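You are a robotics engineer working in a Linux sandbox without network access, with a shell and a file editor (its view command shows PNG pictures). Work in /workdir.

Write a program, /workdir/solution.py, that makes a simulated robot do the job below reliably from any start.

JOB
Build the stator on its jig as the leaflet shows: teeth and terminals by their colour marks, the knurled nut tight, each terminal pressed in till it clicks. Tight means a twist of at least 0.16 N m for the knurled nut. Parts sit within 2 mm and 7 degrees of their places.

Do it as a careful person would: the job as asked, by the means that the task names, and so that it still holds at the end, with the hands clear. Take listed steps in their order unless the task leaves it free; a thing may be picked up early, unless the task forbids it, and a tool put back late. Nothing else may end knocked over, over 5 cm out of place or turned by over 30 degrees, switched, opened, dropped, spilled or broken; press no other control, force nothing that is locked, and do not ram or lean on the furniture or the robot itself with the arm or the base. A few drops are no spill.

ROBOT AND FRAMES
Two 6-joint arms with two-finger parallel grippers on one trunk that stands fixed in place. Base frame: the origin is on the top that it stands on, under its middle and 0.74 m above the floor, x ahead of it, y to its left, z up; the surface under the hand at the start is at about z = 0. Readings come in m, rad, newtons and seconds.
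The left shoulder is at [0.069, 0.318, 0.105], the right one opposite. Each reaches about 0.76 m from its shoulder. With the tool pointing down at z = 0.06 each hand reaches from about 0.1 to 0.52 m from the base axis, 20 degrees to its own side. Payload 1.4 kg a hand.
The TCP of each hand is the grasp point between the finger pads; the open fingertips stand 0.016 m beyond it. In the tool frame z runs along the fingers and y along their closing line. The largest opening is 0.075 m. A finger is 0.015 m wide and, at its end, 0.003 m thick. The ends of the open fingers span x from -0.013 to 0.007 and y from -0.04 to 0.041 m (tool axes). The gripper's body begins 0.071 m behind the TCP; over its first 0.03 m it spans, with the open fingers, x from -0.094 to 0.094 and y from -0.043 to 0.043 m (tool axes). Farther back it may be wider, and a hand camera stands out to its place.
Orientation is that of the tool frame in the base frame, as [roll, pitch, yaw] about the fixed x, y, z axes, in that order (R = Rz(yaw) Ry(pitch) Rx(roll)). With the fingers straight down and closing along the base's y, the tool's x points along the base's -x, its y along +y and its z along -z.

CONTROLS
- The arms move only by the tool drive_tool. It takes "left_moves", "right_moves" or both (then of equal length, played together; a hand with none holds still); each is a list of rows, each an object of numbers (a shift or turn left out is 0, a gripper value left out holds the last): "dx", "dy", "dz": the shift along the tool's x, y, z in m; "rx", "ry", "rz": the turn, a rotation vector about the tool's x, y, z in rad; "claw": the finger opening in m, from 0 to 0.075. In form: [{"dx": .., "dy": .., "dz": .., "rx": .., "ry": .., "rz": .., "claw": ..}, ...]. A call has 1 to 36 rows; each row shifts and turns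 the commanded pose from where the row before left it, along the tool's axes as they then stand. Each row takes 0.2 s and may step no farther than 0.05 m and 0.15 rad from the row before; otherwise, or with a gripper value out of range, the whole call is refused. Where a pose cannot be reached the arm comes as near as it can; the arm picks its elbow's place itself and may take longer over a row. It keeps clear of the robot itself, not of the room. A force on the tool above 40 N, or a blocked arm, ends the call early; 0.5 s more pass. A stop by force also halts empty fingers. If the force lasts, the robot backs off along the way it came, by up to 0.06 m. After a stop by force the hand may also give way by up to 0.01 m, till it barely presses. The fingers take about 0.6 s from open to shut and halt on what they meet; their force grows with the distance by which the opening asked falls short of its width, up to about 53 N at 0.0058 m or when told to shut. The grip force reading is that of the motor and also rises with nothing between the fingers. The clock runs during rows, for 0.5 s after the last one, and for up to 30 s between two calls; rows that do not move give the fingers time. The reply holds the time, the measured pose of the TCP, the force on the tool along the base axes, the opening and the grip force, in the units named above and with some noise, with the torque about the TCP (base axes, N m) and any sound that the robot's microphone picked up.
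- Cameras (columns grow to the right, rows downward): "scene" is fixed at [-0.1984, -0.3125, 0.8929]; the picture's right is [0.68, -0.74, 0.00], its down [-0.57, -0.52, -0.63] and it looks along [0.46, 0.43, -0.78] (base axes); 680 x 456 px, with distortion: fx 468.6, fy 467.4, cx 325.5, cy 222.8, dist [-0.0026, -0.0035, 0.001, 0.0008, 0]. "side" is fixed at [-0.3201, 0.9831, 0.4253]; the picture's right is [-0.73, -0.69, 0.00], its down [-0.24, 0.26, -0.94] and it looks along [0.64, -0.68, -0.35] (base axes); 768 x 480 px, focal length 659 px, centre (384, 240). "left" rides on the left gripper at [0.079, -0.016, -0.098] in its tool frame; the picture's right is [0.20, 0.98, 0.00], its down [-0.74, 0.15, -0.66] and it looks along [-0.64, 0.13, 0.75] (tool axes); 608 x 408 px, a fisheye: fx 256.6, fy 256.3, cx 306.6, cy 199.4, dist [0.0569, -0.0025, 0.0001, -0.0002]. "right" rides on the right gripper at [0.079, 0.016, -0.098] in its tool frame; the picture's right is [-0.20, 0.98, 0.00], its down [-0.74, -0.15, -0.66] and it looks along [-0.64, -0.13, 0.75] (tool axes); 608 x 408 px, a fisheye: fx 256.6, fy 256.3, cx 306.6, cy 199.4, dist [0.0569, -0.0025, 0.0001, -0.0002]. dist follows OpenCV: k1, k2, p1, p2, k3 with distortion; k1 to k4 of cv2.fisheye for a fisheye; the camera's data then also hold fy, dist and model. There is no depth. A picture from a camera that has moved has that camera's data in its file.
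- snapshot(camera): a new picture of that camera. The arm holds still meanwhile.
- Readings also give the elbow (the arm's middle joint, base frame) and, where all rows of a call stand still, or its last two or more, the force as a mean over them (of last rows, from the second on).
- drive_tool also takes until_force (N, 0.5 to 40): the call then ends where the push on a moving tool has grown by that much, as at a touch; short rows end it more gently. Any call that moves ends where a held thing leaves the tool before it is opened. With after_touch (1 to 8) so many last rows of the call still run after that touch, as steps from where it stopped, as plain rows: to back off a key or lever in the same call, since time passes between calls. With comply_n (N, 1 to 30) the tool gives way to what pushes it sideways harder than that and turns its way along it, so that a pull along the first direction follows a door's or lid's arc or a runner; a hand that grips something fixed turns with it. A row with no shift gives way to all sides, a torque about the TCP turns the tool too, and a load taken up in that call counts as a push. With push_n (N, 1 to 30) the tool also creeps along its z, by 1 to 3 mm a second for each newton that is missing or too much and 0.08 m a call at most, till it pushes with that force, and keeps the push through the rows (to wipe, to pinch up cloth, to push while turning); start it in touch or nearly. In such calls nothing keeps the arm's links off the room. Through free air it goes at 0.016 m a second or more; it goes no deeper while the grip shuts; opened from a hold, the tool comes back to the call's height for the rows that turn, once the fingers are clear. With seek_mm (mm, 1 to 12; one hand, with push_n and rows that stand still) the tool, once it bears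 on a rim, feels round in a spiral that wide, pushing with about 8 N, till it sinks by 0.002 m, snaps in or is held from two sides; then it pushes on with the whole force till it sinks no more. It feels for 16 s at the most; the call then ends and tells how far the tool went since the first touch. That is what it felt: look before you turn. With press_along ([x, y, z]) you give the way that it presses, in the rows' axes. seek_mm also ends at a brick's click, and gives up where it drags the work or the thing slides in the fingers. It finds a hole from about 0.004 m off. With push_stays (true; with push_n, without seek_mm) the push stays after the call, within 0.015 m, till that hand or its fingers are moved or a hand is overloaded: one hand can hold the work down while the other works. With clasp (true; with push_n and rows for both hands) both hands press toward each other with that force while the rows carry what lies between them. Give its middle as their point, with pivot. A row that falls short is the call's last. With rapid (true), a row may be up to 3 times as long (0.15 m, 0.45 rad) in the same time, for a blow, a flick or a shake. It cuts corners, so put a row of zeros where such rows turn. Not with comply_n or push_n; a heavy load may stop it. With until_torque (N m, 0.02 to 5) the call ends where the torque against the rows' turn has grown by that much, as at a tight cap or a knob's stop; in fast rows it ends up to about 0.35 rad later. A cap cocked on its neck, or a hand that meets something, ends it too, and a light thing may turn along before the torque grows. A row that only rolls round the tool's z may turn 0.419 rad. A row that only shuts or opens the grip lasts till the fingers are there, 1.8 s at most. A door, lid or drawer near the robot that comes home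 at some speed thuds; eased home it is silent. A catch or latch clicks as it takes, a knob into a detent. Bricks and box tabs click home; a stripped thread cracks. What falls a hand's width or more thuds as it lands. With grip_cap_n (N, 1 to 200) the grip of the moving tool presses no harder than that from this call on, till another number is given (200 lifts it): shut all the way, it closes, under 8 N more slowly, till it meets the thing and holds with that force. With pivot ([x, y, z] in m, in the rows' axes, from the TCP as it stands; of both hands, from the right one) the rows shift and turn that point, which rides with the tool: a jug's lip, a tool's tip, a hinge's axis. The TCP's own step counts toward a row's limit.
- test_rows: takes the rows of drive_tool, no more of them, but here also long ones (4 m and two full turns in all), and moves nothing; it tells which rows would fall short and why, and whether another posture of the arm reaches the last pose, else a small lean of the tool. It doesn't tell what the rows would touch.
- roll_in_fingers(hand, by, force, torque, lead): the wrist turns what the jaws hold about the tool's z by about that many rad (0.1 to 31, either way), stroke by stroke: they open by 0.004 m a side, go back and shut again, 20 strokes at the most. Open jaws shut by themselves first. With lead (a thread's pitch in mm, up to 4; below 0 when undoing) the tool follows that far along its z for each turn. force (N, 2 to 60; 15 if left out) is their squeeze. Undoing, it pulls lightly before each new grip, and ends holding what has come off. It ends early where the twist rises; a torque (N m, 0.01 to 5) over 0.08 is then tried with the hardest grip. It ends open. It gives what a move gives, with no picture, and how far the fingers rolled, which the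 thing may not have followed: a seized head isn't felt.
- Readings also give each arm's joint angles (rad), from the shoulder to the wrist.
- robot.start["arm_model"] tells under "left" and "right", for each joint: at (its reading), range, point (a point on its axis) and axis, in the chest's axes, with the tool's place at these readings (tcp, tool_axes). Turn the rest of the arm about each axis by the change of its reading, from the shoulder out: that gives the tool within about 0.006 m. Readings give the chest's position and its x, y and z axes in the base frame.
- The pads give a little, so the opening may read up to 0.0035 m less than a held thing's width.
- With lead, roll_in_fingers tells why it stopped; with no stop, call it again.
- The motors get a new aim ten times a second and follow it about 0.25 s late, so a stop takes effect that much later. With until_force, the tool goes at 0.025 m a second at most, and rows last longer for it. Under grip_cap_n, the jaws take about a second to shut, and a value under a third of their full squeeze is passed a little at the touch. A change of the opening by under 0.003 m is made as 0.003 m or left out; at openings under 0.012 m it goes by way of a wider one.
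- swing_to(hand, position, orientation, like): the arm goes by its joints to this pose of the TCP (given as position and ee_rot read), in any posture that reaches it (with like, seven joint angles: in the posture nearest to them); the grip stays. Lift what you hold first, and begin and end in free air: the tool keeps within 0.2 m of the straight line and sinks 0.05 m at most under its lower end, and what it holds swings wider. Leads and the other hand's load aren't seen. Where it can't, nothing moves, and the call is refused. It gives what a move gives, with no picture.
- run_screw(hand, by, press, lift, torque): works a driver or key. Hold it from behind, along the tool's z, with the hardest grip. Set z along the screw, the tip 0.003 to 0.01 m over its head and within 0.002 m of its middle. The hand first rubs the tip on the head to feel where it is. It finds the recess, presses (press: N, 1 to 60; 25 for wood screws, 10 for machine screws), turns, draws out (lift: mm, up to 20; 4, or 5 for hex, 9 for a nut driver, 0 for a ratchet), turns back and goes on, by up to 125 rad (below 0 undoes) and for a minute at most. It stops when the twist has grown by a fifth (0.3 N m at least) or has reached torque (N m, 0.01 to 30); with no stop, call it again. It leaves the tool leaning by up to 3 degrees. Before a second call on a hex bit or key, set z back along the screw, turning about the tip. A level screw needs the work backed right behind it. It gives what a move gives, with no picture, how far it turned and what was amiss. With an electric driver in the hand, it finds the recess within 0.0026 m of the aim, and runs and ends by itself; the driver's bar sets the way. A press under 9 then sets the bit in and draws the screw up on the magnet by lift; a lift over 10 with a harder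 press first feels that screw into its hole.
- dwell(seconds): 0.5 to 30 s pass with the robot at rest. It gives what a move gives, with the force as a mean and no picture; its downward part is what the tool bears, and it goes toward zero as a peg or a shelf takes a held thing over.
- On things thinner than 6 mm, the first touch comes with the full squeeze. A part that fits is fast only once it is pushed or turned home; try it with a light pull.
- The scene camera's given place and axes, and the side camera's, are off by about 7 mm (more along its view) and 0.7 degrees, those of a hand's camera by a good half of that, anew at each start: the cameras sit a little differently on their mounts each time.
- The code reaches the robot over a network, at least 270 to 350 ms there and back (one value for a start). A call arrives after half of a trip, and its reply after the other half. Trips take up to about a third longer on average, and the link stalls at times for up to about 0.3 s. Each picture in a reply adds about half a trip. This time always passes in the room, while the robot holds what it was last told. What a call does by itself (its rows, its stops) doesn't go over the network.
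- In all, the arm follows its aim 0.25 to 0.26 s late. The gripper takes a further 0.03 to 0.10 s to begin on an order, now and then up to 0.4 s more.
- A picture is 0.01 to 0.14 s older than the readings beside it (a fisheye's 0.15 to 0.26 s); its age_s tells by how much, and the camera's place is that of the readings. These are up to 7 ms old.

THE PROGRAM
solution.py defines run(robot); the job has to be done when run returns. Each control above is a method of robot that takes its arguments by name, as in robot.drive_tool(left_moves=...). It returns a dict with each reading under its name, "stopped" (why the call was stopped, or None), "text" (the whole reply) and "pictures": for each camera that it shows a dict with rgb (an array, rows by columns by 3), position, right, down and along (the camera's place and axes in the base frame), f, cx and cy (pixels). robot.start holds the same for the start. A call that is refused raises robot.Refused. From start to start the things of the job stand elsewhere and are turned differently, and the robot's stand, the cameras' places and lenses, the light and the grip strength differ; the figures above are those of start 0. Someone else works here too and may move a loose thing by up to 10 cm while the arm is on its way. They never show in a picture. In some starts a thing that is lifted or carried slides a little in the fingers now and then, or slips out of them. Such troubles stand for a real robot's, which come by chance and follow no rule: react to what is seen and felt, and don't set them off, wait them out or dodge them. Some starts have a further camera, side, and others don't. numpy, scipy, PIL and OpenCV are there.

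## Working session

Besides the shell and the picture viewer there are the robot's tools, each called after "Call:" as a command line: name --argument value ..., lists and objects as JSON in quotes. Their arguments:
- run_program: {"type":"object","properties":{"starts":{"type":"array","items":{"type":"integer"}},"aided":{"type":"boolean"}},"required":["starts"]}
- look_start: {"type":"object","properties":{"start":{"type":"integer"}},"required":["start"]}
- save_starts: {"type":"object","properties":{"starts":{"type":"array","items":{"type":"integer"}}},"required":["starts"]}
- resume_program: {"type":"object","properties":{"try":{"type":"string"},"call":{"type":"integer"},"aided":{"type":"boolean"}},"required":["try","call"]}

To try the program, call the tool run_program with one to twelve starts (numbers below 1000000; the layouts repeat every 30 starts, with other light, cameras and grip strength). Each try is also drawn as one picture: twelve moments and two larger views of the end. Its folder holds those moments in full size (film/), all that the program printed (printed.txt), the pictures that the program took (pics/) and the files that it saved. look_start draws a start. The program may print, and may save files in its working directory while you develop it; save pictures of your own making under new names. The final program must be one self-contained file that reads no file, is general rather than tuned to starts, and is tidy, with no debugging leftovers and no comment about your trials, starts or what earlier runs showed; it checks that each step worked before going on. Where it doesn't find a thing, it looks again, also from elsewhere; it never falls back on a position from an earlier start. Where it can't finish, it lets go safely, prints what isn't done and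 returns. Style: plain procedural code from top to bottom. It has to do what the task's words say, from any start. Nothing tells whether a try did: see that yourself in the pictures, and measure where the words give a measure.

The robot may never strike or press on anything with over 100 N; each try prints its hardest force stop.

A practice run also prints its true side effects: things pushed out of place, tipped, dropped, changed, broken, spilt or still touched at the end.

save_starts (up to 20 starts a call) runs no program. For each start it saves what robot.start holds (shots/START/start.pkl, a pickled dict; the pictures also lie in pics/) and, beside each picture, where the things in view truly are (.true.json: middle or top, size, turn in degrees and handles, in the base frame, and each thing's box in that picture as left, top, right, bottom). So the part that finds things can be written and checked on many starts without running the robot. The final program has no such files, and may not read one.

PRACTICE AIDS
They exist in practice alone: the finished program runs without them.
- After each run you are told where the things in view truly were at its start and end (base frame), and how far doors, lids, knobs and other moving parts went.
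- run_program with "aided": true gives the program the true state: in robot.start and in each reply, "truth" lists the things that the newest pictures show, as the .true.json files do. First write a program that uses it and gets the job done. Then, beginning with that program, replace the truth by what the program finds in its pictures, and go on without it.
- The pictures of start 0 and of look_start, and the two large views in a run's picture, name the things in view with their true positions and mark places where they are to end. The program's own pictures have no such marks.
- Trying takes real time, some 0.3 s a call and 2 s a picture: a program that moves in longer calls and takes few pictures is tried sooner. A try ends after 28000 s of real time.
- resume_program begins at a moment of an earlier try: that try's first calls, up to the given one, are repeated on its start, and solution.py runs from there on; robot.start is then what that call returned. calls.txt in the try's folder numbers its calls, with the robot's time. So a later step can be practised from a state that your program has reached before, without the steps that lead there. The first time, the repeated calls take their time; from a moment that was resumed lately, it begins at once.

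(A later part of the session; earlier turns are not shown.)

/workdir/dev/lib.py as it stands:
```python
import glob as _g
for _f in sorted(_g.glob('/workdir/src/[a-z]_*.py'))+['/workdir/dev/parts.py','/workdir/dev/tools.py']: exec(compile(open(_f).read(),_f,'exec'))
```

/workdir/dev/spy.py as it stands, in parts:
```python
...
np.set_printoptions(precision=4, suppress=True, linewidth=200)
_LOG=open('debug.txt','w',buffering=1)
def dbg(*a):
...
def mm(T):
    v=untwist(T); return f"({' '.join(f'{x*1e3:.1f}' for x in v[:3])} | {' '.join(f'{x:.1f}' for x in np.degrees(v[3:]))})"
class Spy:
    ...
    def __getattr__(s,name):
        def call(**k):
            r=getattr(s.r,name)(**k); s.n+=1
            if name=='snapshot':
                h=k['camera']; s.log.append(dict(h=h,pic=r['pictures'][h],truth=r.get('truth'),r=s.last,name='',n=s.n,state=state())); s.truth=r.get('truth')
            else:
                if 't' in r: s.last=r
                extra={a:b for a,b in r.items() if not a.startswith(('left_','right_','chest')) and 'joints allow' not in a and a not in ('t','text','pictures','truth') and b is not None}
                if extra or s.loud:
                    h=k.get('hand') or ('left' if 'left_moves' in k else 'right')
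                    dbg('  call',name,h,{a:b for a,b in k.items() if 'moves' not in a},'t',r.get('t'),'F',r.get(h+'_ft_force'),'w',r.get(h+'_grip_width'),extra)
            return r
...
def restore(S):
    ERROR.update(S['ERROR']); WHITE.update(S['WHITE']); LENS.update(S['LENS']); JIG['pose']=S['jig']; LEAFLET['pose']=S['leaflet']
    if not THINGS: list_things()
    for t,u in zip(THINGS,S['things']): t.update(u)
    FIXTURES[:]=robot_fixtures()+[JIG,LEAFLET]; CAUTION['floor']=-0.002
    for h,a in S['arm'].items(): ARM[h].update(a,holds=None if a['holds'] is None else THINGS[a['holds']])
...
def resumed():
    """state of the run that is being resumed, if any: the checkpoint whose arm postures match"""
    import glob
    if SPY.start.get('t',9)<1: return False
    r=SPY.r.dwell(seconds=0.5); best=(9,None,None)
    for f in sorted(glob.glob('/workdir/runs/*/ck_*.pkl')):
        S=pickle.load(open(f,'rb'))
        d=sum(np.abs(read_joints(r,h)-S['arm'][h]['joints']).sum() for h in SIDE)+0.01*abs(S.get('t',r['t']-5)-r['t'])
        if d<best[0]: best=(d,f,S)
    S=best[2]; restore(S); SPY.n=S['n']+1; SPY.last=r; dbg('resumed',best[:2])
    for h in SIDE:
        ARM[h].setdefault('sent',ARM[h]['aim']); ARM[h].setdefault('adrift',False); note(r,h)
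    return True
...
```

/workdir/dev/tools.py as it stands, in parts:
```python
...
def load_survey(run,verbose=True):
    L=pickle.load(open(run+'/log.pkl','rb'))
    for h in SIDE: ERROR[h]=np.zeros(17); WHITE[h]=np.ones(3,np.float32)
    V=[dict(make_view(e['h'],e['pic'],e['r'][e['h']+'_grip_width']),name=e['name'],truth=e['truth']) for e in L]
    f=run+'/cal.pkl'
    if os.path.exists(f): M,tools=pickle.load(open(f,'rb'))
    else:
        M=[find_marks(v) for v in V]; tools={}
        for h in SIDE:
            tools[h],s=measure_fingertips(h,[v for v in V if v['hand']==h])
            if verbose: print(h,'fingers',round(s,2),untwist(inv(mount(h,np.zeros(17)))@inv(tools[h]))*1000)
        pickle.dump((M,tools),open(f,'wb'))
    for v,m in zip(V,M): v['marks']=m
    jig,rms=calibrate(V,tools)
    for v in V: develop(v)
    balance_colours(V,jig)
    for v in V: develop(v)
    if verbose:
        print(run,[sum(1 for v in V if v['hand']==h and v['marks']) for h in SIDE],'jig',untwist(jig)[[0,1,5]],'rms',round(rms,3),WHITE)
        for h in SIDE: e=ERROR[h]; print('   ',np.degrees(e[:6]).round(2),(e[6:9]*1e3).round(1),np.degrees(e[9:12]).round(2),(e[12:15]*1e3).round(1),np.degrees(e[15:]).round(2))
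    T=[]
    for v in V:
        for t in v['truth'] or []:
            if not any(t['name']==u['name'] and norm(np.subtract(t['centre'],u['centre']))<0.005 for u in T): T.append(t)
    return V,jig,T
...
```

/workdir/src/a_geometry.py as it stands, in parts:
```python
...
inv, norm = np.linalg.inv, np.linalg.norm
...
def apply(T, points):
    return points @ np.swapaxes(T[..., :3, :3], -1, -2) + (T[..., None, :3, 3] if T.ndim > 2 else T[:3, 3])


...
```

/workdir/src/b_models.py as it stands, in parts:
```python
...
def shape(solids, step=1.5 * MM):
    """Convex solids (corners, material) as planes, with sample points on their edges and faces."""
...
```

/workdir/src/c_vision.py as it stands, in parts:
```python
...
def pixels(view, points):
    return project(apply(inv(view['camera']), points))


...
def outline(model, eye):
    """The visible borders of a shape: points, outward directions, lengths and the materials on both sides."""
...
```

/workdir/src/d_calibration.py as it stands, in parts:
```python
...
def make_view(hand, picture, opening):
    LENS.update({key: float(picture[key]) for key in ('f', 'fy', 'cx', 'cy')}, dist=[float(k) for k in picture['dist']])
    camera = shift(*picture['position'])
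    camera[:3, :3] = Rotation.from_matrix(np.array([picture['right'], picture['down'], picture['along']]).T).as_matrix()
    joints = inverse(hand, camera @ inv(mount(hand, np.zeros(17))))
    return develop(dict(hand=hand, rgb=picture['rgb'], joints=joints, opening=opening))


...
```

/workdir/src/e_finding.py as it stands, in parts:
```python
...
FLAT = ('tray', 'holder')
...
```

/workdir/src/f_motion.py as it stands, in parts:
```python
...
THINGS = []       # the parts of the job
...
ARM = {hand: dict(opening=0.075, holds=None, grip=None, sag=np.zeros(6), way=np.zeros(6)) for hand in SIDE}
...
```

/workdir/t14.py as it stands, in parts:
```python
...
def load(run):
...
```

Call:
run_program --starts '[0,1,2,5,9]'

```text
start 0: the program ran to its end; ended at 593 s after 332 calls; force stops 0; side effects: none; picture: runs/013_start0/film.png
truly, at the start (base frame, m): red wound tooth middle [0.349, 0.102, 0.031], turned -34.0 degrees; red wound tooth middle [0.156, 0.506, 0.031], turned -48.0 degrees; yellow wound tooth middle [0.073, 0.072, 0.031], turned -67.0 degrees; yellow wound tooth middle [0.341, 0.345, 0.031], turned 34.0 degrees; blue wound tooth middle [0.482, 0.086, 0.031], turned 68.0 degrees; blue wound tooth middle [0.455, 0.284, 0.031], turned 31.0 degrees; red wound tooth middle [0.454, 0.381, 0.031], turned 131.0 degrees; red wound tooth middle [0.522, -0.056, 0.031], turned -151.0 degrees; yellow wound tooth middle [0.169, 0.434, 0.031], turned -169.0 degrees; yellow wound tooth middle [0.328, 0.014, 0.031], turned 7.0 degrees; blue wound tooth middle [0.461, 0.336, 0.031], turned -91.0 degrees; blue wound tooth middle [0.411, 0.129, 0.031], turned -113.0 degrees; stator sleeve middle [0.381, 0.62, 0.015], turned 32.0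 degrees; centring mandrel middle [0.448, 0.461, 0.041], turned -89.0 degrees; connection board middle [0.417, -0.02, 0.008], turned -85.0 degrees; knurled nut middle [0.341, -0.177, 0.01], turned -69.0 degrees
truly, at the end (base frame, m): red wound tooth middle [0.261, 0.254, 0.046], turned 135.0 degrees; red wound tooth middle [0.301, 0.185, 0.046], turned -75.0 degrees; yellow wound tooth middle [0.33, 0.214, 0.046], turned -15.0 degrees; yellow wound tooth middle [0.25, 0.215, 0.046], turned -165.0 degrees; blue wound tooth middle [0.319, 0.254, 0.046], turned 44.0 degrees; blue wound tooth middle [0.3, 0.264, 0.046], turned 74.0 degrees; red wound tooth middle [0.279, 0.265, 0.046], turned 105.0 degrees; red wound tooth middle [0.32, 0.196, 0.046], turned -45.0 degrees; yellow wound tooth middle [0.33, 0.235, 0.046], turned 14.0 degrees; yellow wound tooth middle [0.25, 0.236, 0.046], turned 164.0 degrees; blue wound tooth middle [0.279, 0.185, 0.046], turned -106.0 degrees; blue wound tooth middle [0.261, 0.196, 0.046], turned -135.0 degrees; stator sleeve middle [0.381, 0.62, 0.015], turned 32.0 degrees; centring mandrel middle [0.448, 0.461, 0.041], turned -89.0 degrees; connection board middle [0.417, -0.02, 0.008], turned -85.0 degrees; knurled nut middle [0.341, -0.177, 0.01], turned -69.0 degrees
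jig at [0.295 0.232], calibrated to 0.64 px

start 1: the program ran to its end; ended at 449 s after 243 calls; force stops 0; side effects: st tooth is still touched; picture: runs/013_start1/film.png
truly, at the start (base frame, m): red wound tooth middle [0.413, 0.262, 0.031], turned 82.0 degrees; red wound tooth middle [0.135, 0.413, 0.031], turned 116.0 degrees; yellow wound tooth middle [0.459, 0.338, 0.031], turned -25.0 degrees; yellow wound tooth middle [0.175, 0.578, 0.031], turned -106.0 degrees; blue wound tooth middle [0.129, -0.172, 0.031], turned -76.0 degrees; blue wound tooth middle [0.351, 0.374, 0.031], turned -19.0 degrees; red wound tooth middle [0.147, 0.478, 0.031], turned 162.0 degrees; red wound tooth middle [0.456, -0.051, 0.031], turned 137.0 degrees; yellow wound tooth middle [0.123, 0.104, 0.031], turned -110.0 degrees; yellow wound tooth middle [0.427, -0.122, 0.031], turned 24.0 degrees; blue wound tooth middle [0.127, 0.352, 0.031], turned -85.0 degrees; blue wound tooth middle [0.16, -0.04, 0.031], turned 176.0 degrees; stator sleeve middle [0.274, 0.64, 0.015], turned 90.0 degrees; centring mandrel middle [0.407, 0.506, 0.041], turned -21.0 degrees; connection board middle [0.433, 0.106, 0.008], turned 86.0 degrees; knurled nut middle [0.37, -0.137, 0.01], turned -148.0 degrees
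truly, at the end (base frame, m): red wound tooth middle [0.279, 0.265, 0.046], turned 105.0 degrees; red wound tooth middle [0.261, 0.254, 0.046], turned 136.0 degrees; yellow wound tooth middle [0.25, 0.236, 0.046], turned 165.0 degrees; yellow wound tooth middle [0.329, 0.236, 0.046], turned 15.0 degrees; blue wound tooth middle [0.129, -0.172, 0.031], turned -76.0 degrees; blue wound tooth middle [0.351, 0.374, 0.031], turned -19.0 degrees; red wound tooth middle [0.319, 0.196, 0.046], turned -45.0 degrees; red wound tooth middle [0.301, 0.186, 0.046], turned -75.0 degrees; yellow wound tooth middle [0.251, 0.214, 0.046], turned -165.0 degrees; yellow wound tooth middle [0.331, 0.214, 0.061], turned -16.0 degrees; blue wound tooth middle [0.127, 0.352, 0.031], turned -85.0 degrees; blue wound tooth middle [0.16, -0.04, 0.031], turned 176.0 degrees; stator sleeve middle [0.274, 0.64, 0.015], turned 90.0 degrees; centring mandrel middle [0.407, 0.506, 0.041], turned -21.0 degrees; connection board middle [0.433, 0.106, 0.008], turned 86.0 degrees; knurled nut middle [0.37, -0.137, 0.01], turned -148.0 degrees
jig at [0.276 0.232], calibrated to 0.78 px

start 2: the program ran to its end; ended at 698 s after 382 calls; force stops 0; side effects: none; picture: runs/013_start2/film.png
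truly, at the start (base frame, m): red wound tooth middle [0.06, -0.123, 0.031], turned -10.0 degrees; red wound tooth middle [0.368, 0.187, 0.031], turned -6.0 degrees; yellow wound tooth middle [0.406, -0.209, 0.031], turned 67.0 degrees; yellow wound tooth middle [0.134, 0.163, 0.031], turned 54.0 degrees; blue wound tooth middle [0.398, -0.113, 0.031], turned 127.0 degrees; blue wound tooth middle [0.144, 0.264, 0.031], turned -148.0 degrees; red wound tooth middle [0.371, 0.138, 0.031], turned -49.0 degrees; red wound tooth middle [0.133, -0.117, 0.031], turned 14.0 degrees; yellow wound tooth middle [0.389, 0.065, 0.031], turned 100.0 degrees; yellow wound tooth middle [0.454, -0.163, 0.031], turned 37.0 degrees; blue wound tooth middle [0.428, -0.056, 0.031], turned 51.0 degrees; blue wound tooth middle [0.395, -0.161, 0.031], turned -24.0 degrees; stator sleeve middle [0.358, 0.463, 0.015], turned -155.0 degrees; centring mandrel middle [0.405, 0.308, 0.041], turned -67.0 degrees; connection board middle [0.522, -0.323, 0.008], turned -111.0 degrees; knurled nut middle [0.354, -0.222, 0.01], turned -104.0 degrees
truly, at the end (base frame, m): red wound tooth middle [0.319, -0.004, 0.046], turned -45.0 degrees; red wound tooth middle [0.261, 0.054, 0.046], turned 135.0 degrees; yellow wound tooth middle [0.25, 0.014, 0.046], turned -164.0 degrees; yellow wound tooth middle [0.33, 0.035, 0.046], turned 14.0 degrees; blue wound tooth middle [0.279, -0.015, 0.046], turned -104.0 degrees; blue wound tooth middle [0.319, 0.054, 0.046], turned 45.0 degrees; red wound tooth middle [0.279, 0.065, 0.046], turned 105.0 degrees; red wound tooth middle [0.3, -0.015, 0.046], turned -75.0 degrees; yellow wound tooth middle [0.329, 0.014, 0.046], turned -15.0 degrees; yellow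 wound tooth middle [0.25, 0.035, 0.046], turned 165.0 degrees; blue wound tooth middle [0.301, 0.065, 0.046], turned 74.0 degrees; blue wound tooth middle [0.261, -0.004, 0.046], turned -134.0 degrees; stator sleeve middle [0.358, 0.463, 0.015], turned -155.0 degrees; centring mandrel middle [0.46, 0.229, 0.041], turned -69.0 degrees; connection board middle [0.522, -0.323, 0.008], turned -111.0 degrees; knurled nut middle [0.354, -0.222, 0.01], turned -104.0 degrees
jig at [0.283 0.031], calibrated to 0.70 px

start 5: the program ran to its end; ended at 613 s after 352 calls; force stops 0; side effects: none; picture: runs/013_start5/film.png
truly, at the start (base frame, m): red wound tooth middle [0.42, -0.154, 0.031], turned -51.0 degrees; red wound tooth middle [0.439, -0.103, 0.031], turned -154.0 degrees; yellow wound tooth middle [0.434, -0.522, 0.031], turned -176.0 degrees; yellow wound tooth middle [0.116, -0.158, 0.031], turned -47.0 degrees; blue wound tooth middle [0.099, -0.539, 0.031], turned -144.0 degrees; blue wound tooth middle [0.438, -0.208, 0.031], turned -92.0 degrees; red wound tooth middle [0.17, -0.206, 0.031], turned -89.0 degrees; red wound tooth middle [0.36, -0.315, 0.031], turned 54.0 degrees; yellow wound tooth middle [0.166, -0.004, 0.031], turned 128.0 degrees; yellow wound tooth middle [0.168, -0.254, 0.031], turned -161.0 degrees; blue wound tooth middle [0.124, -0.091, 0.031], turned 64.0 degrees; blue wound tooth middle [0.586, -0.428, 0.031], turned -171.0 degrees; stator sleeve middle [0.428, 0.232, 0.015], turned 124.0 degrees; centring mandrel middle [0.406, -0.014, 0.041], turned 86.0 degrees; connection board middle [0.409, -0.416, 0.008], turned -85.0 degrees; knurled nut middle [0.349, -0.521, 0.01], turned 35.0 degrees
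truly, at the end (base frame, m): red wound tooth middle [0.319, -0.204, 0.046], turned -44.0 degrees; red wound tooth middle [0.279, -0.136, 0.046], turned 105.0 degrees; yellow wound tooth middle [0.33, -0.186, 0.046], turned -14.0 degrees; yellow wound tooth middle [0.33, -0.164, 0.046], turned 16.0 degrees; blue wound tooth middle [0.319, -0.146, 0.046], turned 45.0 degrees; blue wound tooth middle [0.279, -0.215, 0.046], turned -104.0 degrees; red wound tooth middle [0.301, -0.214, 0.046], turned -75.0 degrees; red wound tooth middle [0.261, -0.146, 0.046], turned 135.0 degrees; yellow wound tooth middle [0.251, -0.164, 0.046], turned 165.0 degrees; yellow wound tooth middle [0.25, -0.185, 0.046], turned -164.0 degrees; blue wound tooth middle [0.261, -0.204, 0.046], turned -134.0 degrees; blue wound tooth middle [0.133, -0.346, 0.01], turned -169.0 degrees; stator sleeve middle [0.428, 0.232, 0.015], turned 124.0 degrees; centring mandrel middle [0.406, -0.014, 0.041], turned 86.0 degrees; connection board middle [0.409, -0.416, 0.008], turned -85.0 degrees; knurled nut middle [0.349, -0.521, 0.01], turned 35.0 degrees
jig at [ 0.288 -0.183], calibrated to 0.67 px
the blue tooth isn't where it was seen

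start 9: the program ran to its end; ended at 662 s after 367 calls; force stops 0; side effects: none; picture: runs/013_start9/film.png
truly, at the start (base frame, m): red wound tooth middle [0.021, 0.104, 0.031], turned -73.0 degrees; red wound tooth middle [0.354, 0.479, 0.031], turned 140.0 degrees; yellow wound tooth middle [0.388, 0.072, 0.031], turned 52.0 degrees; yellow wound tooth middle [0.158, 0.376, 0.031], turned 39.0 degrees; blue wound tooth middle [0.171, 0.12, 0.031], turned -97.0 degrees; blue wound tooth middle [0.434, 0.235, 0.031], turned 148.0 degrees; red wound tooth middle [0.125, 0.544, 0.031], turned 85.0 degrees; red wound tooth middle [0.118, 0.04, 0.031], turned -95.0 degrees; yellow wound tooth middle [0.288, 0.555, 0.031], turned 31.0 degrees; yellow wound tooth middle [0.291, -0.233, 0.031], turned 48.0 degrees; blue wound tooth middle [0.172, 0.572, 0.031], turned -162.0 degrees; blue wound tooth middle [0.125, 0.179, 0.031], turned -121.0 degrees; stator sleeve middle [0.361, 0.687, 0.015], turned -108.0 degrees; centring mandrel middle [0.437, 0.506, 0.041], turned -173.0 degrees; connection board middle [0.445, -0.122, 0.008], turned 172.0 degrees; knurled nut middle [0.343, -0.1, 0.01], turned -85.0 degrees
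truly, at the end (base frame, m): red wound tooth middle [0.3, 0.186, 0.046], turned -75.0 degrees; red wound tooth middle [0.279, 0.264, 0.046], turned 105.0 degrees; yellow wound tooth middle [0.33, 0.235, 0.046], turned 14.0 degrees; yellow wound tooth middle [0.25, 0.214, 0.046], turned -165.0 degrees; blue wound tooth middle [0.171, 0.12, 0.031], turned -97.0 degrees; blue wound tooth middle [0.434, 0.235, 0.031], turned 148.0 degrees; red wound tooth middle [0.261, 0.254, 0.046], turned 135.0 degrees; red wound tooth middle [0.319, 0.196, 0.046], turned -45.0 degrees; yellow wound tooth middle [0.424, 0.595, 0.011], turned -149.0 degrees; yellow wound tooth middle [0.251, 0.236, 0.046], turned 165.0 degrees; blue wound tooth middle [0.172, 0.572, 0.031], turned -162.0 degrees; blue wound tooth middle [0.125, 0.179, 0.031], turned -121.0 degrees; stator sleeve middle [0.361, 0.687, 0.015], turned -108.0 degrees; centring mandrel middle [0.437, 0.506, 0.041], turned -173.0 degrees; connection board middle [0.445, -0.122, 0.008], turned 172.0 degrees; knurled nut middle [0.343, -0.1, 0.01], turned -85.0 degrees
jig at [0.276 0.226], calibrated to 0.93 px
the yellow tooth has slipped out of the fingers
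the yellow tooth isn't where it was seen
the yellow tooth lies otherwise than it seemed
the yellow tooth lies otherwise than it seemed
the fingers missed the yellow tooth
the fingers missed the yellow tooth
the fingers missed the yellow tooth
the fingers missed the yellow tooth
the fingers missed the yellow tooth
the fingers missed the yellow tooth
the fingers missed the yellow tooth
the fingers missed the yellow tooth
the fingers missed the yellow tooth
the fingers missed the yellow tooth
the fingers missed the yellow tooth
```

```bash
cd /workdir; head -150 runs/013_start0/debug.txt | cut -c1-140 | awk 'NR<=6 || NR>28' | head -95
```

```text
[4]    travel right 10.0 (0.8 1.3 0.3 | 0.2 0.6 0.5) [ 4.  2.  2.  1.  5. 10.]
[6]    travel left 9.3 (-0.8 1.4 -0.6 | -0.0 -0.3 -0.8) [-4.  1. -2.  1. -0.  4.]
[8]    travel left 9.3 (1.7 0.4 0.8 | 0.0 0.3 1.1) [ -3.  -2.   4.   3.  -0. -14.]
[10]    travel left 9.3 (-0.7 -1.1 -0.7 | 0.0 -0.0 -0.5) [ 1.  1. -1.  5. -1. -2.]
[12]    travel left 9.3 (0.4 1.0 1.0 | -0.2 -0.1 0.0) [-1. -2.  6. -0.  3. -5.]
[14]    travel left 9.3 (-2.0 -1.3 -1.0 | 0.6 -0.2 -0.5) [-4.  2. -5.  2. -8.  1.]
[59]    travel right 7.6 (2.1 -0.2 0.3 | -0.0 0.7 0.1) [ -2.   6. -11.  11.   1.   4.]
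[61]    travel right 7.6 (-0.3 0.1 1.6 | -0.2 -0.3 -0.5) [-1.  6. -4. -1. -0. -2.]
[63]    travel right 10.0 (0.5 0.8 -0.9 | -0.0 0.0 0.3) [ -0.   7. -11.   4.  -0.   3.]
[65]    travel right 6.4 (-1.2 -2.2 0.4 | -0.1 0.0 -0.3) [-2.  0.  0. -0. -1. -3.]
[67]    travel right 3.9 (0.2 1.3 -1.8 | 0.2 -0.3 0.3) [ 5. -6. -1.  1.  5.  9.]
[67] == checkpoint survey t 120.0
[67] missing []
[67] PLAN left red tooth [0.156 0.512 0.03 ] up 2 2 [0.306 0.194 0.015]
[68]    travel left 5.3 (0.2 -0.2 0.3 | 0.1 -0.1 0.1) [-2. -2.  1. -1. -1. -0.]
[69] inspect red tooth 0.633 0.957 (0.2 0.4 -0.0 | -0.0 -0.1 1.3)
[70]    home [-0.  -0.   0.2]
[71]    home [ 0.2  0.2 -0.5]
[72] inspect red tooth 0.525 0.958 (0.2 0.2 -0.3 | 0.0 -0.0 -0.1)
[72] grip off (0.3 0.3 -0.5 | 0.1 0.3 0.3)
[73] shut 0.012 53.0
[75] load 0 [0.62 0.62] [0.97 0.97] (-0.3 -0.0 0.6 | 0.1 -0.1 -0.6)
[76]    travel left 0.6 (0.4 0.0 1.2 | -0.2 0.4 -0.1) [ 1.  7.  3.  2. -2.  4.]
[78] load 0 [0.54 0.54] [0.97 0.97] (0.0 -0.1 -0.1 | -0.1 -0.0 -0.1)
[78] locate 0.627 (-0.6 -0.1 0.7 | -0.1 -0.1 0.0)
[79]    home [ 0.5 -0.6  0.2]
[80]    home [ 0.1 -1.6  0.4]
[81]    home [-0.2  0.9  0.5]
[82]    at (0.5 -1.1 4.7 | -2.8 3.5 -0.4) [0.3, 0.4, -0.6]
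[83]    at (0.1 0.3 -0.7 | -0.0 0.1 0.0) [-0.5, -1.6, 1.8]
[83]    at (0.1 0.3 -0.7 | -0.0 0.1 0.0) [-0.5, -1.6, 1.8]
[86] == checkpoint fitted red tooth t 164.9
[86] PLAN left red tooth [0.357 0.109 0.031] up 7 1 [0.267 0.259 0.015]
[87]    travel left 2.0 (-1.3 0.9 -0.4 | -0.2 0.1 0.3) [ 3.  0.  1. -2.  4.  3.]
[88] inspect red tooth 0.48 0.948 (-1.9 -2.2 0.2 | -0.1 -0.1 -0.9)
[89]    home [-0.9  0.6 -0.8]
[90]    home [ 0.6 -0.8  1.8]
[91]    home [-0.3  0.2 -0.2]
[92] inspect red tooth 0.425 0.964 (-0.1 0.2 -0.4 | -0.0 0.1 0.5)
[92] grip off (0.5 0.4 0.1 | -0.1 -0.2 -0.8)
[93] shut 0.012 52.9
[95] load 0 [0.53 0.53] [0.94 0.94] (0.0 -0.7 0.7 | -1.6 0.1 0.0)
[96]    travel left 2.0 (0.9 2.2 0.2 | -0.2 0.3 -0.0) [-4.  0.  7.  2.  1.  0.]
[98] load 0 [0.51 0.53] [0.96 0.96] (0.1 0.8 0.4 | 1.3 0.0 -0.0)
[98] locate 0.569 (0.6 0.3 0.7 | 0.1 -0.1 -0.2)
[99]    home [-0.1  0.5 -0.5]
[100]    at (0.3 -0.6 4.9 | -3.0 3.3 0.4) [0.2, -0.2, -1.2]
[101]    at (0.9 -1.5 -0.7 | -0.4 0.2 0.2) [-1.0, 0.0, -0.3]
[101]    at (0.9 -1.5 -0.7 | -0.4 0.2 0.2) [-1.0, 0.0, -0.3]
[104] == checkpoint fitted red tooth t 199.3
[104] PLAN left red tooth [0.457 0.391 0.03 ] up 7 0 [0.284 0.269 0.015]
[105]    travel left 2.0 (-2.1 -0.6 -2.0 | -0.0 -0.6 -0.4) [-1. -2. -1. -2.  5.  1.]
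[106] inspect red tooth 0.615 0.967 (1.0 -0.8 -0.4 | 0.0 -0.2 0.5)
[107]    home [-0.8  0.  -1.5]
[108]    home [0.2 0.3 0.4]
[109] inspect red tooth 0.549 0.968 (0.2 -0.3 -0.4 | 0.0 -0.0 -0.1)
[109] grip off (0.4 0.2 0.7 | -0.1 0.0 0.2)
[110] shut 0.012 53.4
[112] load 0 [0.53 0.54] [0.95 0.96] (0.0 -0.1 1.3 | -0.1 0.3 0.3)
[113]    travel left 0.2 (0.5 -0.5 -0.9 | 0.2 0.0 0.4) [ 0.  1.  5.  1.  1. -3.]
[115] load 0 [0.3  0.29] [0.7 0.7] (0.1 0.2 0.1 | 0.3 -0.1 -0.0)
[115] locate 0.59 (0.1 0.4 0.5 | 0.1 0.0 -0.2)
[116]    home [-0.3  1.8 -0.4]
[117]    home [ 1.5 -0.7  0.8]
[118]    home [-0.2 -0.2  0.1]
[119]    at (-0.2 0.1 7.0 | 2.6 3.6 -0.2) [0.6, -1.4, 1.2]
[120]    at (1.5 -0.7 4.3 | 3.3 3.8 -0.1) [-2.1, -0.5, -1.1]
[121]    at (0.4 -0.5 -0.5 | -0.2 0.2 -0.3) [1.0, 0.7, 2.8]
[121]    at (0.4 -0.5 -0.5 | -0.2 0.2 -0.3) [1.0, 0.7, 2.8]
[124] == checkpoint fitted red tooth t 231.0
[124] PLAN right red tooth [ 0.534 -0.047  0.031] up 45 None [0.13 0.14 0.  ]
[125]    travel left 2.0 (-1.5 0.7 0.0 | -0.1 -0.3 -0.0) [-2.  3. -1. -3.  3. -1.]
[126]    travel right 1.5 (1.3 -0.5 2.9 | -0.6 0.2 -0.4) [ 2. -3.  6. -4. -6. -2.]
[127] inspect red tooth 0.498 0.964 (1.5 -0.8 5.4 | 0.1 -0.1 0.3)
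[128]    home [ 0.5 -0.6 -4.8]
[129]    home [ 1.1 -1.5 -2.6]
[130]    home [-1.3  0.4 -0.1]
[131]    home [0.2 1.2 4.5]
[132]    home [ 1.5 -1.3  1.5]
[133]    home [ 0.2  0.1 -3.4]
[134] inspect red tooth 0.573 0.954 (1.7 0.2 1.1 | 0.2 -0.0 -0.5)
[134] grip off (-0.5 -0.3 -4.7 | 0.4 -0.2 0.3)
[135] shut 0.014 53.3
[137] load 1 [0.45 0.64] [0.69 0.95] (8.5 -1.1 -2.6 | -0.9 -0.4 -2.1)
[138]    travel right 0.1 (3.2 1.9 2.2 | -0.5 -0.0 -0.2) [-0. 10.  9.  2. -5.  1.]
[139] load 0 [0.66 0.66] [0.95 0.95] (0.3 -0.1 0.7 | 0.0 0.7 0.3)
[141] down (1.8 0.3 4.2 | 0.1 -0.2 0.1)
[145] inspect red tooth 0.647 0.963 (-0.4 -0.5 -2.3 | -0.0 0.1 0.2)
[145] PLAN left red tooth [0.133 0.138 0.034] up 2 0 [0.323 0.205 0.015]
[146]    travel right 2.0 (0.1 -0.6 -0.8 | 0.3 -0.2 0.4) [-2.  1.  4. -2.  5.  7.]
[147]    travel left 2.0 (1.6 1.0 -0.3 | 0.0 0.3 0.2) [-1. -1.  2.  0. -2. -3.]
[148] inspect red tooth 0.582 0.95 (-3.1 -0.5 -2.8 | 0.0 0.2 0.7)
[149]    home [-0.2 -0.1 -0.1]
[150]    home [ 0.3 -0.2 -0.3]
[151] inspect red tooth 0.525 0.973 (-0.3 0.4 -0.6 | 0.0 -0.1 0.3)
```

```bash
cd /workdir; tail -42 runs/013_start1/debug.txt | cut -c1-140; echo; grep -v "travel\|home" runs/013_start5/debug.txt | tail -22 | cut -c1-160
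```

```text
[203]    home [ 1.5 -0.3  0.7]
[204]    at (-1.1 -1.6 7.1 | -3.2 3.5 0.5) [-0.1, 0.8, 1.3]
[205]    at (1.2 0.9 6.1 | -3.3 3.7 -0.1) [-1.8, -0.6, -2.7]
[206]    at (0.1 -0.9 -0.5 | -0.4 0.0 -0.1) [1.0, 0.0, 0.4]
[206]    at (0.1 -0.9 -0.5 | -0.4 0.0 -0.1) [1.0, 0.0, 0.4]
[209] == checkpoint fitted yellow tooth t 386.3
[209] PLAN left yellow tooth [0.446 0.346 0.03 ] up 2 0 [0.238 0.242 0.015]
[210]    travel left 2.0 (0.5 0.5 0.7 | 0.1 0.4 -0.0) [-4. -1.  9. -4. -4. -3.]
[211] inspect yellow tooth 0.614 0.951 (-1.2 1.3 -0.8 | 0.0 0.1 0.7)
[212]    home [1.9 0.3 2.3]
[213]    home [ 0.2  0.  -1. ]
[214]    home [0.1 0.4 0.2]
[215] inspect yellow tooth 0.567 0.93 (0.1 0.3 -0.6 | 0.1 0.1 0.5)
[215] grip off (0.7 -0.6 0.8 | -0.1 0.1 -0.4)
[216] shut 0.012 58.6
[218] load 0 [0.67 0.68] [0.96 0.96] (0.5 -0.0 0.5 | 0.9 -0.6 0.9)
[219]    travel left -1.6 (-1.2 -0.4 -0.8 | -0.1 -0.0 0.3) [ 3.  1.  1.  2. -0. -3.]
[221] load 0 [0.31 0.34] [0.64 0.63] (-0.3 -0.9 -0.3 | -1.0 0.3 -0.0)
[221] locate 0.718 (-0.9 -0.5 1.4 | 0.3 -0.4 0.2)
[222]    home [-1.3  0.7 -0.8]
[223]    home [ 0.8 -0.9  0.9]
[224]    home [-0.3  0.8 -0.3]
[225]    at (-0.4 0.3 4.7 | -1.6 3.2 -0.1) [-0.2, 0.3, -0.2]
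[226]    at (0.0 -0.4 1.0 | -0.2 0.4 0.4) [-1.3, 0.6, 3.5]
[226]    at (0.0 -0.4 1.0 | -0.2 0.4 0.4) [-1.3, 0.6, 3.5]
[229] == checkpoint fitted yellow tooth t 425.5
[229] PLAN left yellow tooth [ 0.417 -0.116  0.032] up 9 0 [0.314 0.222 0.015]
[230]    travel left 2.0 (-4.8 -1.4 -2.0 | -0.0 -0.6 0.6) [ 0. -2. -5. -2. -1. -5.]
[231] inspect yellow tooth 0.62 0.955 (-1.8 0.6 -2.2 | -0.1 -0.1 0.9)
[232]    home [-1.2  2.3 -6. ]
[233]    home [ 1.1 -1.4  1.5]
[234]    home [-0.9  0.7 -1.6]
[235]    home [ 0.2 -1.1 -0.2]
[236]    home [-0.6  0.1  1.1]
[237] inspect yellow tooth 0.583 0.953 (0.5 -0.3 0.3 | -0.1 0.1 -0.1)
[237] grip off (0.2 1.0 1.2 | 0.0 -0.3 -0.2)
[238] shut 0.012 58.9
[240] load 0 [0.69 0.69] [0.95 0.95] (0.5 0.1 0.9 | -0.3 -0.3 0.8)
[241]    travel left 2.0 (3.9 -0.1 1.8 | 0.3 0.7 -0.2) [-1. 10.  2.  0.  9. -1.]
[243] load 0 [0.31 0.3 ] [0.46 0.46] (-0.1 0.1 -0.0 | 0.1 -0.1 -0.1)
[243] FAILED
[243] END t 447.9

[316]    at (-0.7 -0.6 6.3 | -1.7 3.5 0.2) [-1.5, 0.4, 3.1]
[317]    at (-1.3 -0.6 5.5 | 0.0 0.8 0.2) [-2.1, -1.4, 7.9]
[317]    at (-1.3 -0.6 5.5 | 0.0 0.8 0.2) [-2.1, -1.4, 7.9]
[319] load 0 [0.31 0.3 ] [0.56 0.56] (0.0 -0.2 -0.1 | -0.1 -0.0 0.1)
[319] locate 0.598 (0.3 0.4 0.9 | -0.1 -0.0 -0.0)
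[322]    at (-0.5 -0.2 6.0 | 1.6 3.6 0.2) [-0.4, 0.0, 0.1]
[323]    at (-0.5 -0.6 0.7 | 0.3 0.4 0.4) [-1.2, -1.0, 1.5]
[323]    at (-0.5 -0.6 0.7 | 0.3 0.4 0.4) [-1.2, -1.0, 1.5]
[326] == checkpoint fitted blue tooth t 570.6
[326] PLAN right blue tooth [ 0.583 -0.441  0.03 ] up 46 None [ 0.205 -0.385  0.   ]
[328] inspect blue tooth 0.543 0.958 (2.0 -0.7 3.7 | 0.1 -0.0 0.7)
[333] inspect blue tooth 0.489 0.858 (-0.1 -0.9 0.7 | 0.2 0.1 -0.1)
[333] grip off (-1.0 1.1 -1.3 | 0.3 -0.2 -0.2)
[334] shut 0.014 56.2
[336] load 0 [0.77 0.78] [0.72 0.72] (-0.4 -0.3 0.7 | -0.3 1.3 -0.1)
[338] load 0 [0.62 0.62] [0.79 0.79] (-0.0 -0.0 0.0 | -0.0 0.1 0.3)
[340] down (0.3 -12.6 13.4 | -3.2 -0.1 1.1)
[344] inspect blue tooth 0.067 0.138 (-0.1 2.5 -0.0 | 0.0 -0.0 0.7)
[344] MISHAP the blue tooth isn't where it was seen
[352] search [('blue tooth', array([ 0.126, -0.323,  0.03 ]), np.float64(0.43))]
[352] NO PLAN blue tooth
[352] END t 612.2
```

```bash
cd /workdir; grep -n -B12 -A75 "slipped" runs/013_start9/debug.txt | grep -v "home" | cut -c1-200; grep -h "call " runs/013_*/debug.txt | cut -c1-250 | sort | uniq | head -20
```

```text
149-[183] PLAN left yellow tooth [0.271 0.559 0.031] up 6 0 [0.313 0.237 0.015]
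150-[184]    travel left 2.0 (1.8 0.8 -3.9 | -0.6 0.3 0.3) [-6. -6. -4.  1. -1. -8.]
151-[185] inspect yellow tooth 0.675 0.953 (0.5 0.2 2.9 | 0.2 -0.3 -0.5)
156-[190] inspect yellow tooth 0.619 0.958 (0.4 0.2 0.3 | -0.0 -0.1 1.1)
157-[190] grip off (-0.7 -0.3 -0.0 | -0.2 -0.1 -0.8)
158-[191] shut 0.012 51.2
159-[193] load 0 [0.68 0.69] [0.95 0.95] (-0.3 -0.3 0.2 | -0.3 0.6 0.4)
160-[194]   call drive_tool left {} t 362.7 F [0.1, -0.6, -0.1] w 0.0 {'stopped': 'stopped in row 4 (left hand): the held thing left the tool; the commanded pose is now the measured one', 'stopped in 
161:[194] MISHAP the yellow tooth has slipped out of the fingers
162-[196]    travel left 2.0 (-0.7 0.6 -1.2 | -0.2 -0.3 -0.5) [-3.  2. -1. -1.  1.  2.]
163-[198]    travel left 5.2 (0.5 -1.3 0.1 | 0.4 0.1 0.2) [-2.  1.  2. -1. -6.  0.]
164-[200]    travel left 5.2 (0.1 1.3 0.7 | -0.4 -0.0 0.2) [-2.  0.  5. -4.  0. -4.]
165-[202]    travel left 5.2 (0.3 -1.9 -1.5 | 0.3 -0.0 -0.6) [-0. -1.  1.  1. -5.  8.]
166-[203] search [('yellow tooth', array([0.318, 0.553, 0.02 ]), np.float64(0.73))]
167-[203] PLAN left yellow tooth [0.376 0.073 0.031] up 7 0 [0.313 0.237 0.015]
168-[204]    travel left 5.3 (0.8 -2.9 -0.5 | -0.0 -0.0 0.8) [ 9. -6.  7. -1. -2.  3.]
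169-[205] inspect yellow tooth 0.683 0.952 (-0.6 -0.4 0.3 | -0.1 -0.1 1.3)
173-[209] inspect yellow tooth 0.641 0.961 (-0.5 -0.3 0.1 | -0.1 0.1 0.9)
174-[209] grip off (0.0 -1.0 -0.3 | -0.1 -0.1 -0.6)
175-[210] shut 0.012 50.9
176-[212] load 0 [0.67 0.69] [0.93 0.92] (-0.3 0.0 -0.0 | -0.7 0.5 1.3)
177-[213]    travel left 2.0 (2.8 1.8 -1.1 | 0.1 0.2 0.1) [-10.   6.  -2.   8.  -1. -10.]
178-[215] load 0 [0.54 0.54] [0.91 0.91] (-0.1 0.6 0.2 | 0.2 0.1 -0.1)
179-[215] locate 0.745 (1.2 -1.2 1.6 | -0.1 0.1 -0.1)
182-[218]    at (-0.3 -0.6 6.5 | -2.7 3.5 0.5) [1.0, -0.9, 1.4]
183-[219]    at (0.3 -0.6 -0.3 | -0.3 0.1 -0.0) [1.0, 0.5, 2.2]
184-[219]    at (0.3 -0.6 -0.3 | -0.3 0.1 -0.0) [1.0, 0.5, 2.2]
185-[222] == checkpoint fitted yellow tooth t 408.1
186-[222] PLAN right yellow tooth [ 0.281 -0.233  0.033] up 9 0 [0.238 0.236 0.015]
187-[223]    travel left 2.0 (-2.0 -0.6 0.2 | -0.0 -0.3 0.2) [-0.  5. -4. -2. -1. -1.]
188-[224]    travel right 2.0 (-0.8 -1.3 -0.8 | -0.5 -0.1 0.5) [ -8. -12.  12.  -5.   1.  -7.]
189-[225] inspect yellow tooth 0.696 0.958 (0.3 -0.0 2.2 | -0.1 0.3 -1.3)
193-[229] inspect yellow tooth 0.639 0.955 (0.2 0.5 0.5 | -0.1 0.1 0.4)
194-[229] grip off (1.3 -0.2 -0.9 | -0.2 -0.0 -0.1)
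195-[230] shut 0.012 50.8
196-[232] load 0 [0.72 0.72] [0.94 0.96] (-0.2 -0.2 0.1 | -1.0 0.4 0.1)
197-[233]    travel right -2.5 (7.4 0.8 3.7 | -0.0 1.1 -0.0) [-2. -2. 37. -5. -3. -1.]
198-[235] load 0 [0.31 0.31] [0.65 0.66] (0.4 0.5 -1.1 | 0.2 -0.2 0.0)
199-[235] locate 0.494 (-2.2 2.4 3.1 | -0.1 0.0 -0.2)
203-[239]    at (-2.2 -1.2 9.7 | -2.2 3.6 0.2) [0.7, 2.9, -0.1]
204-[240]    at (2.4 0.1 6.0 | -2.4 3.5 0.3) [1.2, 4.0, -0.3]
205-[241]    at (-0.6 -0.1 0.8 | -0.6 0.0 0.0) [-0.6, -1.0, -1.8]
206-[241]    at (-0.6 -0.1 0.8 | -0.6 0.0 0.0) [-0.6, -1.0, -1.8]
207-[244] == checkpoint fitted yellow tooth t 447.7
208-[244] PLAN left yellow tooth [0.318 0.553 0.02 ] lying 66 None [0.16  0.47  0.009]
209-[245]    travel right 5.2 (-3.3 -2.3 -2.4 | 0.4 -0.7 0.3) [-9.  2.  2. -2.  3.  0.]
210-[246]    travel left 2.0 (-0.2 -2.0 -2.3 | 0.1 -0.2 0.1) [ 4. -2. -3.  1. -3.  1.]
211-[247] inspect yellow tooth 0.0 0.174 (0.0 0.0 60.5 | 180.0 0.0 -0.0)
212-[247] MISHAP the yellow tooth isn't where it was seen
213-[248]    travel left 2.0 (1.1 2.4 1.0 | -0.2 0.1 -0.4) [-7. -5.  3. -1.  1. -2.]
214-[250]    travel left 5.2 (-1.0 -5.0 -0.0 | 0.6 -0.2 -0.0) [ 5. -4.  2. -4. -6.  9.]
215-[252]    travel left 5.2 (1.9 2.9 -0.8 | -0.5 0.3 0.5) [-1. -7.  1.  4.  2. -6.]
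216-[254]    travel left 5.2 (-1.9 -1.6 2.9 | 0.4 -0.0 -0.6) [-1.  1.  3. -5. -5.  4.]
217-[255] search [('yellow tooth', array([0.405, 0.6  , 0.013]), np.float64(0.68))]
218-[255] PLAN left yellow tooth [0.405 0.6   0.013] lying 66 None [0.16  0.47  0.009]
219-[256]    travel left 1.6 (1.2 3.4 -2.1 | -0.3 0.1 0.3) [-7. -2.  2.  1. -2. -7.]
220-[257] inspect yellow tooth 0.334 0.866 (2.2 2.6 59.4 | 176.9 -7.4 -13.3)
221-[257] MISHAP the yellow tooth lies otherwise than it seemed
222-[257] PLAN left yellow tooth [0.405 0.598 0.011] lying 55 None [0.16  0.47  0.009]
223-[258]    travel left 2.0 (0.9 -1.7 3.7 | 0.2 0.4 -0.3) [-2.  7. -1.  1. -1.  1.]
224-[259] inspect yellow tooth 0.216 0.882 (1.2 0.8 55.1 | -179.3 -4.6 7.8)
225-[259] MISHAP the yellow tooth lies otherwise than it seemed
226-[259] PLAN left yellow tooth [0.409 0.602 0.01 ] lying 66 None [0.16  0.47  0.009]
227-[260]    travel left 1.5 (-3.4 -1.7 -3.8 | -0.1 -0.8 0.5) [-0. -1. -6. -0. -3. -1.]
228-[261] inspect yellow tooth 0.262 0.882 (3.7 2.8 -5.6 | 1.8 -2.8 1.5)
231-[264] inspect yellow tooth 0.217 0.93 (3.9 1.0 -1.2 | -3.5 -3.8 2.0)
232-[264] grip off (-0.5 -3.7 -1.6 | -1.2 3.5 3.6)
233-[265] shut 0.019 51.2
234-[267] MISHAP the fingers missed the yellow tooth
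235-[267] PLAN left yellow tooth [0.405 0.595 0.015] lying 67 None [0.145 0.444 0.009]
236-[268]    travel left 2.0 (2.1 -0.9 3.3 | 0.3 0.7 -0.2) [ 2.  6. -2.  2. -5.  3.]
[194]   call drive_tool left {} t 362.7 F [0.1, -0.6, -0.1] w 0.0 {'stopped': 'stopped in row 4 (left hand): the held thing left the tool; the commanded pose is now the measured one', 'stopped in row 4 (left hand)': 'the held thing left the tool; the
[285]   call drive_tool left {} t 521.7 F [0.8, 0.8, 2.1] w 0.0 {'stopped': 'stopped in row 2 (left hand): the held thing left the tool; the commanded pose is now the measured one', 'stopped in row 2 (left hand)': 'the held thing left the tool; the c
[71]   call drive_tool left {} t 141.2 F [-0.3, 5.9, 7.5] w 0.025 {'left hand out of reach, approached as far as the arm can': "row 2 (row 2: the arm would meet the robot's body; short by 0.003 m and 0.0 rad)"}
[72]   call drive_tool left {} t 142.3 F [0.0, 3.8, 4.4] w 0.025 {'left hand out of reach, approached as far as the arm can': "row 1 (row 1: the arm would meet the robot's body; short by 0.006 m and 0.017 rad)"}
[73]   call drive_tool left {} t 143.4 F [0.4, 4.2, 5.1] w 0.025 {'left hand out of reach, approached as far as the arm can': "row 1 (row 1: the arm would meet the robot's body; short by 0.006 m and 0.017 rad)"}
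[76]   call drive_tool left {} t 146.7 F [-0.2, 3.7, 3.9] w 0.011 {'left hand out of reach, approached as far as the arm can': "row 1 (row 1: the arm would meet the robot's body; short by 0.005 m and 0.035 rad)"}
```

```bash
cd /workdir; cat > dev/showlog.py <<'E'
exec(open('/workdir/dev/lib.py').read())
exec(open('/workdir/dev/spy.py').read().replace("open('debug.txt','w',buffering=1)","sys.stdout"))
class SPY: n=0; last={}
def load_log(run):
    import glob
    run=glob.glob('/workdir/runs/'+run+'*')[0] if not run.startswith('/') else run
    return {e['n']:e for e in pickle.load(open(run+'/log.pkl','rb'))}
def view_of(e):
    restore(e['state']); h=e['h']; v=make_view(h,e['pic'],e['r'][h+'_grip_width']); ARM[h]['joints']=v['joints']; return v
def overlay(v,scale=1.0,items=None):
    im=cv2.resize(np.clip(v['image'][...,::-1],0,255).astype(np.uint8),None,fx=scale,fy=scale,interpolation=cv2.INTER_CUBIC)
    h=v['hand']
    if items is None:
        items=[(t['model'],v['tool']@ARM[h]['grip'] if t is ARM[h]['holds'] else t['pose']) for t in THINGS if t['pose'] is not None]
    for model,pose in items:
        P=outline(model,(inv(pose)@v['camera'])[:3,3])[0]
        for p in pixels(v,apply(pose,P)):
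            x,y=np.round((p+0.5)*scale-0.5).astype(int)
            if 0<=x<im.shape[1] and 0<=y<im.shape[0]: im[y,x]=(0,255,0)
    return im
def sheet(ims,cols,name='v/a.png'):
    while len(ims)%cols: ims.append(ims[0]*0)
    cv2.imwrite(name,np.vstack([np.hstack(ims[i:i+cols]) for i in range(0,len(ims),cols)]))
E
cat > sl.py <<'E'
# sl.py run n n n [-c crop] [-p plain]
exec(open('/workdir/dev/showlog.py').read())
a=[x for x in sys.argv[1:] if not x.startswith('-')]; L=load_log(a[0]); ims=[]
for n in a[1:]:
    v=view_of(L[int(n)]); it=[] if '-p' in sys.argv else None
    im=overlay(v,2.0,it)[130:600,330:890] if '-c' in sys.argv else overlay(v,1.0,it)[:330]
    im=np.ascontiguousarray(im); cv2.putText(im,n,(5,15),0,0.5,(255,255,255)); ims.append(im)
sheet(ims,min(len(ims),2))
E
python3 sl.py 013_start5 336 338 344 346; grep -n -A6 "^\[33[6-9]" runs/013_start5/debug.txt | cut -c1-150 | head -20
```

```text
310:[336] load 0 [0.77 0.78] [0.72 0.72] (-0.4 -0.3 0.7 | -0.3 1.3 -0.1)
311:[337]    travel right -6.1 (1.1 0.1 -5.0 | -0.7 0.3 0.6) [ 21. -12.  15.  10.  -1.  25.]
312:[338] load 0 [0.62 0.62] [0.79 0.79] (-0.0 -0.0 0.0 | -0.0 0.1 0.3)
313-[340] down (0.3 -12.6 13.4 | -3.2 -0.1 1.1)
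314-[344] inspect blue tooth 0.067 0.138 (-0.1 2.5 -0.0 | 0.0 -0.0 0.7)
315-[344] MISHAP the blue tooth isn't where it was seen
316-[345]    travel right 0.7 (-1.9 -3.5 5.3 | -0.1 -0.3 0.4) [-13. -13.  25. -13.   1.  -5.]
317-[347]    travel right 7.7 (-0.2 4.6 0.7 | -0.1 -0.0 -0.3) [  3. -12.  26. -15.   4.   5.]
318-[349]    travel right 7.7 (3.0 1.4 -2.8 | -0.3 0.2 -0.3) [  6. -18.  20.   1.  -1.   3.]
```

View /workdir/v/a.png

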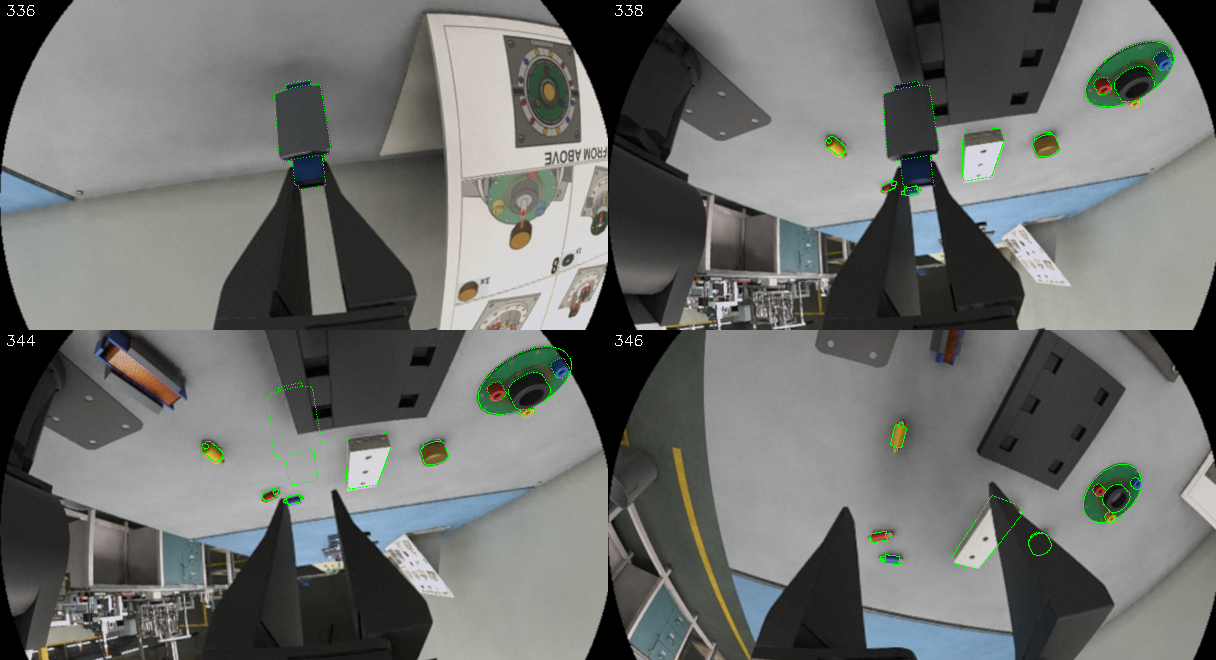

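```bash
cd /workdir; grep missing runs/013_*/debug.txt; cat > t32.py <<'E'
exec(open('/workdir/dev/showlog.py').read())
L=load_log(sys.argv[1]); ns=sorted(L); 
S=L[ns[-1]]['state']
for t in S['things']:
    if t['kind'] in FLAT or len(sys.argv)>2: print(t['name'],None if t['pose'] is None else mm(t['pose']),round(t['merit'],2))
E
python3 t32.py 013_start5; python3 sl.py 013_start5 23 25 29 31 35 37
```

```text
runs/013_start0/debug.txt:[67] missing []
runs/013_start1/debug.txt:[67] missing []
runs/013_start2/debug.txt:[67] missing []
runs/013_start5/debug.txt:[67] missing []
runs/013_start9/debug.txt:[67] missing []
tray (197.8 476.9 0.6 | 0.1 0.1 89.7) 0.73
tray (261.6 18.5 0.5 | -0.1 0.4 -0.6) 1.27
holder (264.9 -550.4 0.7 | 0.1 -0.1 -0.4) 0.95
```

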